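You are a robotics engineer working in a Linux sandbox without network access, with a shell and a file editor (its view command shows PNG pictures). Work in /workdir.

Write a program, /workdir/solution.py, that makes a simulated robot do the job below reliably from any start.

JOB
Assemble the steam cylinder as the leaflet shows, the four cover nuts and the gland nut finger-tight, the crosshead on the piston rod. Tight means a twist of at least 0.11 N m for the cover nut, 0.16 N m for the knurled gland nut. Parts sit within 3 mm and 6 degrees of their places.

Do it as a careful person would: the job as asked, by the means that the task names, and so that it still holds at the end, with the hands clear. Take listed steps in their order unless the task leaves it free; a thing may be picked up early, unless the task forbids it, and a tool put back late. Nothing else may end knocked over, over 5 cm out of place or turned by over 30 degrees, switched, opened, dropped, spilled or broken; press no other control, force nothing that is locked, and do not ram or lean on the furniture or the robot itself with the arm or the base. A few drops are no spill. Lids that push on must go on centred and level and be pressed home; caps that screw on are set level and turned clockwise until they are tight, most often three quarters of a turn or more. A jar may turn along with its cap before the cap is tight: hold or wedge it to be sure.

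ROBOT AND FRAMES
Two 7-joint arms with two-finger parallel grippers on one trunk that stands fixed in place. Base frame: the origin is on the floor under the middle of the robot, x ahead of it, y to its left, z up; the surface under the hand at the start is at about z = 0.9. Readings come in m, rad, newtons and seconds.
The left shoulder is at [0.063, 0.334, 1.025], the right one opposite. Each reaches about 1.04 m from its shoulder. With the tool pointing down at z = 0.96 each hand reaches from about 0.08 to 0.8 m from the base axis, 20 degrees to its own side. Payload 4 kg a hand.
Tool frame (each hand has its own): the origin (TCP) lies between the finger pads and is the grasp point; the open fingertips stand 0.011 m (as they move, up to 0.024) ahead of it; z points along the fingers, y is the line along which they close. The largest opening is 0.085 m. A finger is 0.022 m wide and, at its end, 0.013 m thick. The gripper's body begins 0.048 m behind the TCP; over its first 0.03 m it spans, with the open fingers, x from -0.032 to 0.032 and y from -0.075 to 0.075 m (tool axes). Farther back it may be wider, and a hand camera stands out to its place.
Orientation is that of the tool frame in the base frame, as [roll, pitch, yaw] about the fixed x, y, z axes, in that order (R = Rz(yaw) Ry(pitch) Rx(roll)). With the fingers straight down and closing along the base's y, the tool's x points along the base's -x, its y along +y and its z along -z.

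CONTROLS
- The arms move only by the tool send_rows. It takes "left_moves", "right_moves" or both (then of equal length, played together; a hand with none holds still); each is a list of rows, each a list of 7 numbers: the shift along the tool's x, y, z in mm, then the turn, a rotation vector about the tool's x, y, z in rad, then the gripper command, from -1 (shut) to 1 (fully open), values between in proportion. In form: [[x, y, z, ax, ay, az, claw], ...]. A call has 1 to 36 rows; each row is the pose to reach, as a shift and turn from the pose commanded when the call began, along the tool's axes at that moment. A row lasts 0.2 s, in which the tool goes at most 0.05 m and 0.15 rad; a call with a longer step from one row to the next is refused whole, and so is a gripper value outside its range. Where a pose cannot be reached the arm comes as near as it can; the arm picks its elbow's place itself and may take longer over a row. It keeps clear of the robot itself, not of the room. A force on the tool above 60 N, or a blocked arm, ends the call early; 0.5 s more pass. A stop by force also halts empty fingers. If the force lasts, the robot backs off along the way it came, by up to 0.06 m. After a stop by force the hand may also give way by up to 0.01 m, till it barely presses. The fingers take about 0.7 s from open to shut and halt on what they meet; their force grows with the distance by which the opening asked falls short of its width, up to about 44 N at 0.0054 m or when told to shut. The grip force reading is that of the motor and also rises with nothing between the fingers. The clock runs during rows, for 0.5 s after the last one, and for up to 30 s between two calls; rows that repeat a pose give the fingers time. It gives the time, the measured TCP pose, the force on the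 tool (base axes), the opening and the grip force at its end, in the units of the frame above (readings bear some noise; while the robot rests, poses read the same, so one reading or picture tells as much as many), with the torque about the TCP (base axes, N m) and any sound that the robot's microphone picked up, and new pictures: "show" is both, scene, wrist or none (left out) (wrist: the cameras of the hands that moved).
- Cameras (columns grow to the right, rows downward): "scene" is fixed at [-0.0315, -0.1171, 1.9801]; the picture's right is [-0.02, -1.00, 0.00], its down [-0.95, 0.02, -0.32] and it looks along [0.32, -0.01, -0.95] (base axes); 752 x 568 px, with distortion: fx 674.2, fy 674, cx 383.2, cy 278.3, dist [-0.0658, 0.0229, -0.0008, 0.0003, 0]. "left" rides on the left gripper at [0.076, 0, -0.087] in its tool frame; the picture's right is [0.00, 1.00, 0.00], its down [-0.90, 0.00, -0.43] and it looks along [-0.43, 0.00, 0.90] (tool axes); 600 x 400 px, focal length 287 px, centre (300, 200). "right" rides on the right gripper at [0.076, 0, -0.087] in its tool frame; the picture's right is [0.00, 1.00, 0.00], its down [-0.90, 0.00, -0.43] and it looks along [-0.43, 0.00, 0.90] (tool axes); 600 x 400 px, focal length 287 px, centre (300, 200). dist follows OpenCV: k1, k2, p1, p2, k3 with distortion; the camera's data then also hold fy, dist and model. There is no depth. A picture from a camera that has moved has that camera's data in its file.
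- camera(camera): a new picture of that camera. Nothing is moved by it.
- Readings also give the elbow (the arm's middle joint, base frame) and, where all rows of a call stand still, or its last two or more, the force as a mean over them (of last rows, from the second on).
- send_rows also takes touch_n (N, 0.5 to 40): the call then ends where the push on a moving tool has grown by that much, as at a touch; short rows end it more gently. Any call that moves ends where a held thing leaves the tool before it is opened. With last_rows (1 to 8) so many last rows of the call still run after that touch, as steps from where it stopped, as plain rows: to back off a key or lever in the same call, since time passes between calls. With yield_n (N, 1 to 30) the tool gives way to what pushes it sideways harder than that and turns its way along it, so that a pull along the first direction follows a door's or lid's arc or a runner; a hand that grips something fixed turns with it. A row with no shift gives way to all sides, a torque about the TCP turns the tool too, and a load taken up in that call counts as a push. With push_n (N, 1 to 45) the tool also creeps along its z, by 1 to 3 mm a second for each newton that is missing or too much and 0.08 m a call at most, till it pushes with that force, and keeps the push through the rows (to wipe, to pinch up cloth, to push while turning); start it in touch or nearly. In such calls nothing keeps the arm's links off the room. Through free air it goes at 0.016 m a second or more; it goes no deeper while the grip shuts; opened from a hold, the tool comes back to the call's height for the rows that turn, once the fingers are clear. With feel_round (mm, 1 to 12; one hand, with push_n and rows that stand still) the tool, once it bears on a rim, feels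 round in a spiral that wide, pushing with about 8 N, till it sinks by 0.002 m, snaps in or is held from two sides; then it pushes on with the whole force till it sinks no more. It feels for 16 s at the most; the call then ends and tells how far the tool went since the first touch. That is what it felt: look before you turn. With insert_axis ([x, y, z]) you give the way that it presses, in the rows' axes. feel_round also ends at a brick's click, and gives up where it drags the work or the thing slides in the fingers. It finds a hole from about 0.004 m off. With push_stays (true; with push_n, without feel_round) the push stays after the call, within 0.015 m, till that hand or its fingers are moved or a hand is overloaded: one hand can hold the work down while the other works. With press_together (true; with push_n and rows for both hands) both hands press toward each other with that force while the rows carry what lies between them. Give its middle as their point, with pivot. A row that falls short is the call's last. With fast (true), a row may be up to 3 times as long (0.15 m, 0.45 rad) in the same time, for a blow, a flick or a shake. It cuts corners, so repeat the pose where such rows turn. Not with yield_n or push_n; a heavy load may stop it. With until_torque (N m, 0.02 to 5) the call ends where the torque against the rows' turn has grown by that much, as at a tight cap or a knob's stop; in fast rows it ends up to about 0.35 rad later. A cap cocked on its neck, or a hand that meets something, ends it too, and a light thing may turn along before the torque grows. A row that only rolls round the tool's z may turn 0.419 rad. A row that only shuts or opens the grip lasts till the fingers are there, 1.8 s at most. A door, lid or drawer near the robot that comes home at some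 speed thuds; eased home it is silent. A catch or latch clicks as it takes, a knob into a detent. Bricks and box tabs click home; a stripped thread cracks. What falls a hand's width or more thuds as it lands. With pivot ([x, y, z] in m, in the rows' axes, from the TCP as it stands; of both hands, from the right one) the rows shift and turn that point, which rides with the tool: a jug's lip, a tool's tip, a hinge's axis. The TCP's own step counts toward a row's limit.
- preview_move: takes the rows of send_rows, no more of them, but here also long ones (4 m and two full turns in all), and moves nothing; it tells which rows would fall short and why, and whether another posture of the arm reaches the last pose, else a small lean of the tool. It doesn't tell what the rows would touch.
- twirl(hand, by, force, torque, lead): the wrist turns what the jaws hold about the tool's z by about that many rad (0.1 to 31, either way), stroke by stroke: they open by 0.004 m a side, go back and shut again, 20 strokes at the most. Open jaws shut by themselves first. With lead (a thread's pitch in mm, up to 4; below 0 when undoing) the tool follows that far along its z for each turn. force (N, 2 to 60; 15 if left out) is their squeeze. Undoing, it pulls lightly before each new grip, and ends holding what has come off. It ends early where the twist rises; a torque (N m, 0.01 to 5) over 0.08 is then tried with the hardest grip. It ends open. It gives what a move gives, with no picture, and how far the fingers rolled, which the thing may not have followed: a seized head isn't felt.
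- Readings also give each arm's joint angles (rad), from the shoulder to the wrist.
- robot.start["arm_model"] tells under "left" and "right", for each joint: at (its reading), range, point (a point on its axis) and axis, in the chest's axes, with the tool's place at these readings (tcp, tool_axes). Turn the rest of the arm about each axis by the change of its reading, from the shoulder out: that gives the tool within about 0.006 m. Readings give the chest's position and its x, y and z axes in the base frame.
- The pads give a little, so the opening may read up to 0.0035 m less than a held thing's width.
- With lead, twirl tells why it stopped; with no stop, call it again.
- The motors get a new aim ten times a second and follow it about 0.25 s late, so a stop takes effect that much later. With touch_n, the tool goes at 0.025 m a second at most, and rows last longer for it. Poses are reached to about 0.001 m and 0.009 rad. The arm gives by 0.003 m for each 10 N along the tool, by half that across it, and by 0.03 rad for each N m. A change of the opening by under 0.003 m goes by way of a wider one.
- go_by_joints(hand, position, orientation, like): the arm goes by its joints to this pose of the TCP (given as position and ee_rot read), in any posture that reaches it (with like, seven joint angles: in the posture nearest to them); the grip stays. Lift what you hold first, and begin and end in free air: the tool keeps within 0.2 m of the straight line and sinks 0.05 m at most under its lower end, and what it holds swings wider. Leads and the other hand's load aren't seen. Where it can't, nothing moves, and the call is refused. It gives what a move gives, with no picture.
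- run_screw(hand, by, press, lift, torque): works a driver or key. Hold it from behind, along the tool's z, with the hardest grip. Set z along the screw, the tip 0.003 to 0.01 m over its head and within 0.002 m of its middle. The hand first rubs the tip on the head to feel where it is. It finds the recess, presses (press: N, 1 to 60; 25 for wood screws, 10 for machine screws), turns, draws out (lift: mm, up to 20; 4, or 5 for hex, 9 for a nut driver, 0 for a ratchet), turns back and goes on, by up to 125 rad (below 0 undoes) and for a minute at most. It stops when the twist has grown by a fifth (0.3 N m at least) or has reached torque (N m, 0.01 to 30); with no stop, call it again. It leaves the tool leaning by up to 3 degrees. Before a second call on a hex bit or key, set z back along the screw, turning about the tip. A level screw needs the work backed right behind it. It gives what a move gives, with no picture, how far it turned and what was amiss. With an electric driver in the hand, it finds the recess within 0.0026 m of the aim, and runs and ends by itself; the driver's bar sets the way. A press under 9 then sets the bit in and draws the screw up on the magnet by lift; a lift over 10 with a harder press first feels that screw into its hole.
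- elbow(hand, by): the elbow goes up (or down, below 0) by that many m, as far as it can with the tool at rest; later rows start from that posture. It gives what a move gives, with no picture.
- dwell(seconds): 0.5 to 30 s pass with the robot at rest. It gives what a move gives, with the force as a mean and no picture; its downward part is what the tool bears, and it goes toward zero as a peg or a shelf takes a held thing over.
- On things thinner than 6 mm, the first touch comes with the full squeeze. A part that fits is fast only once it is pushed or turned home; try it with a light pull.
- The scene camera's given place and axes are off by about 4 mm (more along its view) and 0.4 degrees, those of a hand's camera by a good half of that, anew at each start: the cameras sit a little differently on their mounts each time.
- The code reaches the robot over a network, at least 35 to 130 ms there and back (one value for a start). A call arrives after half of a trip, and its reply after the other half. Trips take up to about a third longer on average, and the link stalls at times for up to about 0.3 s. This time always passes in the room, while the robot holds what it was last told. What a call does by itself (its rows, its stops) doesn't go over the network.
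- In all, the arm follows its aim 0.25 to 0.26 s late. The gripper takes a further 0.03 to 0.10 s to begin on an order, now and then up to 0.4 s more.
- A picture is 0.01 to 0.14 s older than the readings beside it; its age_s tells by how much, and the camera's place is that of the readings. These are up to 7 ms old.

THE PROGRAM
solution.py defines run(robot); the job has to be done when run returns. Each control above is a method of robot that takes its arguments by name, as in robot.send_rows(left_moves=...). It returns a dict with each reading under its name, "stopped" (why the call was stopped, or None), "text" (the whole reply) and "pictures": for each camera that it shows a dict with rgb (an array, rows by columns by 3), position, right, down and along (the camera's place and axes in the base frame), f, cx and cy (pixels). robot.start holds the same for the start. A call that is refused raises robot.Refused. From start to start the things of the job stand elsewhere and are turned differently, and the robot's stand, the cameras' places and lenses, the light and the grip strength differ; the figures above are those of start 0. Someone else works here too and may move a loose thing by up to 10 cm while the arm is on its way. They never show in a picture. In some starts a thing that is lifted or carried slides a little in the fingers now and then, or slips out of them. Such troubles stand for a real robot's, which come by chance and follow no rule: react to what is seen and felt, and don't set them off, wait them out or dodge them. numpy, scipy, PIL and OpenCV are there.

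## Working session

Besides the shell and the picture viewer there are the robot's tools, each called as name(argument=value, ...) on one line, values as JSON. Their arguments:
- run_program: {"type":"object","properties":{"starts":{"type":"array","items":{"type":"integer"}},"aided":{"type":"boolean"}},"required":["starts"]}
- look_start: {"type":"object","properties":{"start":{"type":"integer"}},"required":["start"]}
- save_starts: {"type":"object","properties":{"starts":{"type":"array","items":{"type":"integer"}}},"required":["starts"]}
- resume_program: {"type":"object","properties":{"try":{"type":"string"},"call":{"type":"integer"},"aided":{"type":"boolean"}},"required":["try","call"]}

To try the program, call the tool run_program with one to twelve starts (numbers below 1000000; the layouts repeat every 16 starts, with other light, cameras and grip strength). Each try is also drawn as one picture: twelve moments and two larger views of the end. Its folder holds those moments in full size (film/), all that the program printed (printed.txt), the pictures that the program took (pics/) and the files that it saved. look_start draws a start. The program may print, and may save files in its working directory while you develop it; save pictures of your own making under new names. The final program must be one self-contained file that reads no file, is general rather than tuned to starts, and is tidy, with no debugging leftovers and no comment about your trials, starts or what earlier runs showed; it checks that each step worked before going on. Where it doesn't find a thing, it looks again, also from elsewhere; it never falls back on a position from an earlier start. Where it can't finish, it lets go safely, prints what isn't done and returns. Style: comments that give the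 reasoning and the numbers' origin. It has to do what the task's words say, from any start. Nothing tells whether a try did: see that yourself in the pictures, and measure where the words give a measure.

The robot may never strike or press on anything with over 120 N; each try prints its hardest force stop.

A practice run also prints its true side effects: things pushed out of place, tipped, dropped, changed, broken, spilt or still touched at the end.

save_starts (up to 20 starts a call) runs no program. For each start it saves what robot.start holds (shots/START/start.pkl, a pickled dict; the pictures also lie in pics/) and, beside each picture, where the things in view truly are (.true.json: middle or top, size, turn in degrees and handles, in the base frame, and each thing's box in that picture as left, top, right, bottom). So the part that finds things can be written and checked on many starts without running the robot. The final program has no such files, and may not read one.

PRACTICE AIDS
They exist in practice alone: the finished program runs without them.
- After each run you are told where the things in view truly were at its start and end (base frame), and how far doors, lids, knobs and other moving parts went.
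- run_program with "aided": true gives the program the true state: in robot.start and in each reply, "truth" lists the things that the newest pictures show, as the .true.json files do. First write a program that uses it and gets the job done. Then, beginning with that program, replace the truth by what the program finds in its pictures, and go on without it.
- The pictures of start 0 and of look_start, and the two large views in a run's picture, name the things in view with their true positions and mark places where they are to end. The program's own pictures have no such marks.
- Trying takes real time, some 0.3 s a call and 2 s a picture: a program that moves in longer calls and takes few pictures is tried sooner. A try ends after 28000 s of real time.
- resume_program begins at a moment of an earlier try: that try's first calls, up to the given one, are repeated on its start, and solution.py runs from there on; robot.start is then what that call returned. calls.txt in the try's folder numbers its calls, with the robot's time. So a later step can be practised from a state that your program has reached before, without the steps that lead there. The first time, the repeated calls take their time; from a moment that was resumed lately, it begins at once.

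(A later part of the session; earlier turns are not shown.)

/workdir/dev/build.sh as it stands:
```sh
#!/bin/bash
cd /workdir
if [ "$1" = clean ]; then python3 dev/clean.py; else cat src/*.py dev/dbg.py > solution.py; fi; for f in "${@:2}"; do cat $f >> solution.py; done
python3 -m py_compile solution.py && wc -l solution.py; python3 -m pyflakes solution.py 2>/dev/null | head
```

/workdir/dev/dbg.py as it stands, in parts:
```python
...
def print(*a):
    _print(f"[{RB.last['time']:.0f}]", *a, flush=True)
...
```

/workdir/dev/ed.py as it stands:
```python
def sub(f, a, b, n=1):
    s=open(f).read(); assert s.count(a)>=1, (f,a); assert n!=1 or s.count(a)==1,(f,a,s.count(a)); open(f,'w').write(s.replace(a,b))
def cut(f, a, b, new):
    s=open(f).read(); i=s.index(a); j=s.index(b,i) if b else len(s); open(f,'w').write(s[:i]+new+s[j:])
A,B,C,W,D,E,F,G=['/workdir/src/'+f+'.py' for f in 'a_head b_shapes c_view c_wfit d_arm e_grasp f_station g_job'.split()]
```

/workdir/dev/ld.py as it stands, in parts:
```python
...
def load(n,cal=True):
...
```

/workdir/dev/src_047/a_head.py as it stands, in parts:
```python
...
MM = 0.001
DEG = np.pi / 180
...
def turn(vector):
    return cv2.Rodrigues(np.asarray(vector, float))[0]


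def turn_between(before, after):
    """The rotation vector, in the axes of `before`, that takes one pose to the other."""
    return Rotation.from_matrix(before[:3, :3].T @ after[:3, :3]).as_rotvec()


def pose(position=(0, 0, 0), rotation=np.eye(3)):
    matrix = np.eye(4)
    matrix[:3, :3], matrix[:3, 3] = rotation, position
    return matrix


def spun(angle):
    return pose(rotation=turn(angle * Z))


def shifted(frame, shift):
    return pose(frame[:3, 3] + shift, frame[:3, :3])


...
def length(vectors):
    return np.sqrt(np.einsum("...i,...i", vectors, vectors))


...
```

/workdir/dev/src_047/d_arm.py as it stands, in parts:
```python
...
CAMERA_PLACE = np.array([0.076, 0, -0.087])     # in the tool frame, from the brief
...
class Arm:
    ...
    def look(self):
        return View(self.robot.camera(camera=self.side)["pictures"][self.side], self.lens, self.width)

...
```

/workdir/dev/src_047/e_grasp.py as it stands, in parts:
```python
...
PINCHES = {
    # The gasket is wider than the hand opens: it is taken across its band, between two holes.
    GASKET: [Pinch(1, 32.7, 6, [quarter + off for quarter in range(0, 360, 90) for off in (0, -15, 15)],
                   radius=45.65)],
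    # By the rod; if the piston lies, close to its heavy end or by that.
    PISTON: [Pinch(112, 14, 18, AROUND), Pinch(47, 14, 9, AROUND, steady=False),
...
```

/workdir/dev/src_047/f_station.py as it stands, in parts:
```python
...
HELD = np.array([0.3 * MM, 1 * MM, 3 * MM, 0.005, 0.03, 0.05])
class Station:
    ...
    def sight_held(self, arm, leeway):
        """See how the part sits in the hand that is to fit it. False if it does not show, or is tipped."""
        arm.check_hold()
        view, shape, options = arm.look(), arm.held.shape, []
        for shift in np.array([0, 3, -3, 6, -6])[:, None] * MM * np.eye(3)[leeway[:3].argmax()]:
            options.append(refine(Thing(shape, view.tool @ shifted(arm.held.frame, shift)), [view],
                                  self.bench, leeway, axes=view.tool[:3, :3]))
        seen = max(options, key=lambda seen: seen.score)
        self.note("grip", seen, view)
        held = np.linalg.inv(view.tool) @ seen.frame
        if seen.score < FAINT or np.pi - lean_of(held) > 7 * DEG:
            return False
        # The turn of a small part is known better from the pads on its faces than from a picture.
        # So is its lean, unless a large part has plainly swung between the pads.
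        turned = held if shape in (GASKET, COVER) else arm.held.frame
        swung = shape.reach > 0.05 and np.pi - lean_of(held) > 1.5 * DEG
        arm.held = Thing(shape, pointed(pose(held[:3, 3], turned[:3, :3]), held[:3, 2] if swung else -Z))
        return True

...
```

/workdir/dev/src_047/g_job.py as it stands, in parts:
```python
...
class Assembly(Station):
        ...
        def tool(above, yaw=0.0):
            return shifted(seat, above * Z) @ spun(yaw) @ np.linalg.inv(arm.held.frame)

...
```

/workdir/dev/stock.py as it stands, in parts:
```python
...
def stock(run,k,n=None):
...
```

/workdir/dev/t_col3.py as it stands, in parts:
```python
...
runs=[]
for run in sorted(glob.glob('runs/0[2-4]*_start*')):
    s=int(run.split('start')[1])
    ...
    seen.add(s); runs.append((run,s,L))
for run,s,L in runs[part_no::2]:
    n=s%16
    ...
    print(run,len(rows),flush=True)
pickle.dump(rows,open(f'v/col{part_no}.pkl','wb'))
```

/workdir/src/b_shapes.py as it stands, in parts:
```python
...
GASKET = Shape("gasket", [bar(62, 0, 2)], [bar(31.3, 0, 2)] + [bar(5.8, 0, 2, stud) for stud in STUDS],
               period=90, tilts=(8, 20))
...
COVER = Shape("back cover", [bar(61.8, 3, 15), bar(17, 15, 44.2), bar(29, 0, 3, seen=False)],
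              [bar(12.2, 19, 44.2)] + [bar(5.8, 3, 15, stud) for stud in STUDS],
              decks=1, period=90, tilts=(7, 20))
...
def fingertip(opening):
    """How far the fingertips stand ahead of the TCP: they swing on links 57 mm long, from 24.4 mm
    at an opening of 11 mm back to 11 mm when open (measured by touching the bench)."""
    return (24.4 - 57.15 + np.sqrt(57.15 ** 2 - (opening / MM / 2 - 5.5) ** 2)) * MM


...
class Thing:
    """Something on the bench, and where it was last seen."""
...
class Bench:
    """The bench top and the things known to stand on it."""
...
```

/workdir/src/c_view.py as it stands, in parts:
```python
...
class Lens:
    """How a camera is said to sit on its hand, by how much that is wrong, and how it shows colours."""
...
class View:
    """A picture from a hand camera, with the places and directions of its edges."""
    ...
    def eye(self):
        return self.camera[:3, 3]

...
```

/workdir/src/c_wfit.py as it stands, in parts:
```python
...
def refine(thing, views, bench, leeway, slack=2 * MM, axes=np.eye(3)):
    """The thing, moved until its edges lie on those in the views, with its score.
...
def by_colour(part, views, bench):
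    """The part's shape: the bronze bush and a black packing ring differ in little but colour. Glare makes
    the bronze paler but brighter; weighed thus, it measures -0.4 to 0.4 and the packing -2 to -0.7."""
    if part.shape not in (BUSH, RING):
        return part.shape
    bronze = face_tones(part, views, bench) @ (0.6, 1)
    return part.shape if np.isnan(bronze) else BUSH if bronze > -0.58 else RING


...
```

```bash
cd /workdir && python3 - <<'EOF'
exec(open('/workdir/dev/ed.py').read())
sub(F,'''        view, shape, options = arm.look(), arm.held.shape, []
        for shift in np.array([0, 3, -3, 6, -6])[:, None] * MM * np.eye(3)[leeway[:3].argmax()]:
            options.append(refine(Thing(shape, view.tool @ shifted(arm.held.frame, shift)), [view],
                                  self.bench, leeway, axes=view.tool[:3, :3]))
        seen = max(options, key=lambda seen: seen.score)
''','''        view, shape = arm.look(), arm.held.shape
        # A fit finds edges within 2 mm, so it starts from several guesses. Gasket and cover are held
        # by round faces, on which they may also have turned.
        guesses = [view.tool @ spun(yaw * DEG) @ shifted(arm.held.frame, shift)
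                   for yaw in ((0, 4, -4, 8, -8, 12, -12) if shape in (GASKET, COVER) else (0,))
                   for shift in np.outer([0, 3, -3, 6, -6], np.eye(3)[leeway[:3].argmax()]) * MM]
        seen = max((refine(Thing(shape, guess), [view], self.bench, leeway, axes=view.tool[:3, :3])
                    for guess in guesses), key=lambda seen: seen.score)
''')
EOF
dev/build.sh
cat > dev/t_held.py <<'EOF'
exec(open('/workdir/dev/stock.py').read())
import re,glob,time
b=Bench(); np.set_printoptions(precision=1,suppress=True)
for run in sys.argv[1:]:
    log=open(run+'/log.txt').read()
    L=sorted([f for f in os.listdir(run+'/pics') if f.endswith('.png') and not f.startswith('000')],key=lambda f:int(f.split('_')[0]))
    def view(k,op):
        f=L[k-1]; d=json.load(open(f'{run}/pics/{f[:-4]}.json')); d=d.get('camera',d); d['rgb']=cv2.imread(f'{run}/pics/{f}')[:,:,::-1].copy()
        lens=Lens.__new__(Lens); lens.error=np.eye(4); lens.mount=pose(CAMERA_PLACE,np.array([[0,1,0],[-.903,0,-.43],[-.43,0,.903]]).T)
        return View(d,lens,op)
    M=[(m[1],int(m[2]),m[3]) for m in re.finditer(r'grip (back cover|gasket) [\d.]+ pic (\d+) .*(true-est.*dyaw \S+)',log)]
    for (n1,a,_),(n2,c,tr) in zip(M,M[1:]):
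        if n1!=n2 or c!=a+1: continue
        sh=COVER if n1=='back cover' else GASKET; op=.0345 if sh is COVER else .032; pin=PINCHES[sh][0]
        va,vb=view(a,op),view(c,op)
        z=fingertip(op)+(32-14)*MM if sh is COVER else fingertip(op)-5*MM
        cs=[(0,0,z)] if sh is COVER else [(0,s*.04565,z) for s in(-1,1)]
        first=max((refine(Thing(sh,va.tool@pose(np.add(cc,(0,0,dz)),turn(np.pi*X))@spun(y*DEG)),[va],b,np.array([3*MM,3*MM,3*MM,.005,.01,.1]),3*MM,va.tool[:3,:3]) for cc in cs for y in range(0,90,5) for dz in(-.003,0,.003)),key=lambda t:t.score)
        held=np.linalg.inv(va.tool)@first.frame; out=[]
        for yaws in((0,),(0,4,-4,8,-8,12,-12)):
            t=time.time()
            seen=max((refine(Thing(sh,vb.tool@spun(y*DEG)@shifted(held,s*MM*Z)),[vb],b,HELD,axes=vb.tool[:3,:3]) for y in yaws for s in(0,3,-3,6,-6)),key=lambda t:t.score)
            h=np.linalg.inv(vb.tool)@seen.frame; out.append((seen.score,(h-held)[:3,3]/MM,turn_between(held,h)/DEG,time.time()-t))
        diff=abs(out[0][2][2]-out[1][2][2])>.4 or length(out[0][1]-out[1][1])>.6
        print(run[5:],n1[-6:],c,f'{first.score:.2f}',*[f'| {o[0]:.2f} {o[1]} {o[2]}' for o in out[:1+diff]],f'{out[1][3]:.1f}s',tr if diff else '',flush=True)
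EOF
(OMP_NUM_THREADS=1 timeout 300 python3 dev/t_held.py runs/056* runs/046* > v/c0.log 2>&1 &); OMP_NUM_THREADS=1 timeout 300 python3 dev/t_held.py runs/043* runs/044* runs/036* > v/c1.log 2>&1; cat v/c0.log v/c1.log | wc -l;  head -n 6 v/c0.log; cat v/c0.log v/c1.log | grep "true-est\|Err"
```

```text
2218 solution.py
5
FileNotFoundError: [Errno 2] No such file or directory: 'runs/043_start234/log.txt'
```

```bash
cd /workdir && R=$(ls runs/04[34]*/log.txt runs/036*/log.txt | xargs -n1 dirname); OMP_NUM_THREADS=1 timeout 240 python3 dev/t_held.py $R > v/c1.log 2>&1; cat v/c0.log v/c1.log | wc -l;  head -n 6 v/c0.log; cat v/c0.log v/c1.log | grep "true-est\|Err"
```

```text
56
056_start254 gasket 21 0.59 | 0.60 [ 0.1 -0.   0.1] [0.6 0.2 0. ] 0.9s 
056_start254  cover 43 0.57 | 0.59 [-0.1 -0.1  0.1] [-0.1  0.3 -0.3] 1.0s 
056_start406 gasket 21 0.72 | 0.67 [-0.2  0.3  0.2] [0.5 0.2 0.1] 1.0s 
056_start406  cover 35 0.55 | 0.70 [ 0.2  0.1 -0.3] [-0.3 -0.5 -0. ] 1.0s 
056_start501 gasket 19 0.63 | 0.62 [-0.1  0.1  0.1] [0.5 0.1 0.2] 1.0s 
056_start501  cover 33 0.46 | 0.54 [ 0.  -0.1  0.4] [-0.   0.7  0.4] 1.0s 
056_start512  cover 38 0.71 | 0.52 [ 3.1 -0.   0.9] [-0.2 -0.5 -0.7] | 0.65 [ 3.1 -0.   0.9] [-0.2 -0.4  5.6] 1.0s true-est [-0.4  0.4  1.1] tilt 1 dyaw 7
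036_start238 gasket 19 0.71 | 0.65 [-0.1  0.3  0.2] [0.3 0.  0.3] | 0.65 [ 0.3 -0.1 -0.3] [ 0.3 -0.1  0.1] 0.9s true-est [ 0.7 -0.4  0.3] tilt 1 dyaw -1
```

```bash
cd /workdir && sed -e "s#runs/0\[2-4\]\*_start\*#runs/056_start*#" -e "s#runs\[part_no::2\]#runs#" -e "s#v/col{part_no}.pkl#v/colx.pkl#" dev/t_col3.py > dev/t_col5.py && python3 dev/t_col5.py 0 >/dev/null && python3 - <<'EOF'
import pickle,numpy as np,collections
np.set_printoptions(precision=2,suppress=True)
R=pickle.load(open('/workdir/v/colx.pkl','rb'))
W=collections.defaultdict(list); F=collections.defaultdict(list)
for r in R:
    if r['kind']=='wood' and r['t'] is not None and r['n']>40: W[r['s'],r['side']].append(r['t']); F[r['s'],r['side']].append(r['fing'])
for k in W:
    w=np.median(W[k],0)-(.05,0,0); out=[]
    for kind in('ring','bush','gasket'):
        v=np.array([(r['t']-w)[:2] for r in R if r['kind']==kind and (r['s'],r['side'])==k])
        if len(v): out.append(f"{kind} {np.percentile(v@((0.6,1) if kind!='gasket' else (0,1)),[0,50,100])}")
    print(k,w[:2],(w-np.median(F[k],0))[:2],*out)
EOF
grep "seated gasket" runs/056_start617/log.txt
```

```text
(254, 'left') [5.08 0.11] [1.27 0.63] ring [-1.67 -1.3  -0.9 ] bush [0.17 0.26 0.31] gasket [0.53 0.55 0.57]
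(254, 'right') [5.   0.59] [1.5 0.6] ring [-1.34 -1.22 -1.16] bush [0.03 0.09 0.16]
(406, 'left') [5.02 1.14] [1.28 0.57] ring [-1.61 -1.25 -0.88] bush [-0.21  0.26  0.33] gasket [0.54 0.58 0.61]
(406, 'right') [5.11 1.65] [1.44 0.46] ring [-1.27 -0.91 -0.69] bush [0.05 0.05 0.05]
(501, 'left') [4.98 0.78] [1.38 0.58] ring [-1.33 -1.21 -1.18] bush [-0.13  0.18  0.36] gasket [0.54 0.55 0.58]
(501, 'right') [4.95 0.8 ] [1.54 0.57] ring [-1.41 -1.2  -1.07]
(512, 'left') [4.91 0.91] [1.38 0.61] ring [-1.53 -1.3  -1.14] bush [0.05 0.24 0.34] gasket [0.54 0.55 0.57]
(512, 'right') [5.   0.81] [1.5  0.63] bush [-0.04  0.05  0.1 ]
(518, 'left') [5.11 1.01] [1.29 0.57] ring [-1.61 -1.32 -0.92] bush [-0.22  0.27  0.38] gasket [0.56 0.59 0.63]
(518, 'right') [5.27 0.96] [1.42 0.55] ring [-1.36 -1.08 -0.87] bush [0.05 0.05 0.05]
(538, 'right') [5.14 0.76] [1.57 0.6 ] ring [-1.36 -1.16 -0.9 ]
(538, 'left') [4.91 0.85] [1.37 0.53] ring [-1.66 -1.31 -1.11] bush [-0.05  0.04  0.21] gasket [0.54 0.57 0.58]
(546, 'left') [5.18 0.97] [1.29 0.59] ring [-1.47 -1.28 -0.8 ] bush [0.15 0.23 0.3 ] gasket [0.57 0.62 0.63]
(546, 'right') [5.12 0.8 ] [1.34 0.56] ring [-1.3  -1.02 -0.81] bush [0.07 0.15 0.27]
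(617, 'left') [5.44 0.44] [1.29 0.38] ring [-1.22 -0.93 -0.75] bush [0.2  0.31 0.43] gasket [0.57 0.79 0.8 ]
(617, 'right') [5.21 0.56] [1.53 0.53] ring [-1.17 -1.11 -1.05]
[172] seated gasket 0.46 [ 0.3  0.3 -1. ] 1.25 true-est [-139.1   13.3  -93.9] tilt 5 dyaw -13 z 0.898
[176] seated gasket 0.48 [ 0.1  0.1 -0.5] 0.89 true-est [-139.1   13.3  -93.9] tilt 5 dyaw -13 z 0.898
[180] seated gasket 0.49 [ 0.1 -0.  -0.3] 0.82 true-est [-139.1   13.3  -93.9] tilt 5 dyaw -13 z 0.898
[370] seated gasket 0.74 [ 0.6 -0.6  0.4] 0.83 true-est [ 0.9 -1.7  0.1] tilt 0 dyaw -1 z 1.0
```

```bash
cd /workdir && sed -i 's/bronze > -0.58/bronze > -0.54/' src/c_wfit.py && dev/build.sh clean && rm -rf dev/src_057 && cp -r src dev/src_057 && cp solution.py dev/sol_057.py && diff dev/sol_047.py solution.py
```

```text
unused: ['run']
attrs never read: set()
2096 lines; >110: 0 >100: 166
2095 solution.py
421c421
<     """How a camera is said to sit on its hand, and by how much that is wrong."""
---
>     """How a camera is said to sit on its hand, by how much that is wrong, and how it shows colours."""
425a426
>         self.wood = np.zeros(3)     # the tones of the bare bench, against which all colours are judged
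580c581
<     Tells whether they then agree to 0.5 mm."""
---
>     Tells whether they then agree to 0.5 mm; if so, the bench's colour at those spots is noted too."""
597c598,601
<     return len(matches) > 40 and np.median(np.abs(result.fun)) < 0.5
---
>     if len(matches) <= 40 or np.median(np.abs(result.fun)) > 0.5:
>         return False
>     lens.wood = np.median([views[int(row[0])].sample(row[None, None, 2:4])[0, 0] for row in matches], 0)
>     return True
778c782,783
<     """The middling brightness and redness (as in View) of a flat ring's face; NaN if it does not show."""
---
>     """How much brighter and redder (as in View) than the wood a flat ring's face is; NaN if it is hidden.
>     Taken against the wood, this does not depend on a camera's colour cast or on the light."""
781c786
<     tones = np.concatenate([view.sample(view.project(face)[None])[
---
>     tones = np.concatenate([(view.sample(view.project(face)[None]) - view.lens.wood)[
787,788c792,793
<     """On copper, red is over twice blue; on the steel flange, shaped like the gasket, they are equal."""
<     return face_tones(part, views, bench)[1] > 2 * np.log(1.5)
---
>     """The steel flange is shaped like the gasket, but measures -0.7 in redness against copper's 0.55."""
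>     return face_tones(part, views, bench)[1] > 0.1
792,793c797,798
<     """The part's shape: the bronze bush and a black packing ring differ in little but colour. Glare
<     makes the bronze paler but brighter; weighed thus, it measures 3.5 to 4.2 and the packing 2 to 3.2."""
---
>     """The part's shape: the bronze bush and a black packing ring differ in little but colour. Glare makes
>     the bronze paler but brighter; weighed thus, it measures -0.4 to 0.4 and the packing -2 to -0.7."""
797c802
<     return part.shape if np.isnan(bronze) else BUSH if bronze > 3.35 else RING
---
>     return part.shape if np.isnan(bronze) else BUSH if bronze > -0.54 else RING
1560,1564c1565,1572
<         view, shape, options = arm.look(), arm.held.shape, []
<         for shift in np.array([0, 3, -3, 6, -6])[:, None] * MM * np.eye(3)[leeway[:3].argmax()]:
<             options.append(refine(Thing(shape, view.tool @ shifted(arm.held.frame, shift)), [view],
<                                   self.bench, leeway, axes=view.tool[:3, :3]))
<         seen = max(options, key=lambda seen: seen.score)
---
>         view, shape = arm.look(), arm.held.shape
>         # A fit finds edges within 2 mm, so it starts from several guesses. Gasket and cover are held
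>         # by round faces, on which they may also have turned.
>         guesses = [view.tool @ spun(yaw * DEG) @ shifted(arm.held.frame, shift)
>                    for yaw in ((0, 4, -4, 8, -8, 12, -12) if shape in (GASKET, COVER) else (0,))
>                    for shift in np.outer([0, 3, -3, 6, -6], np.eye(3)[leeway[:3].argmax()]) * MM]
>         seen = max((refine(Thing(shape, guess), [view], self.bench, leeway, axes=view.tool[:3, :3])
>                     for guess in guesses), key=lambda seen: seen.score)
```

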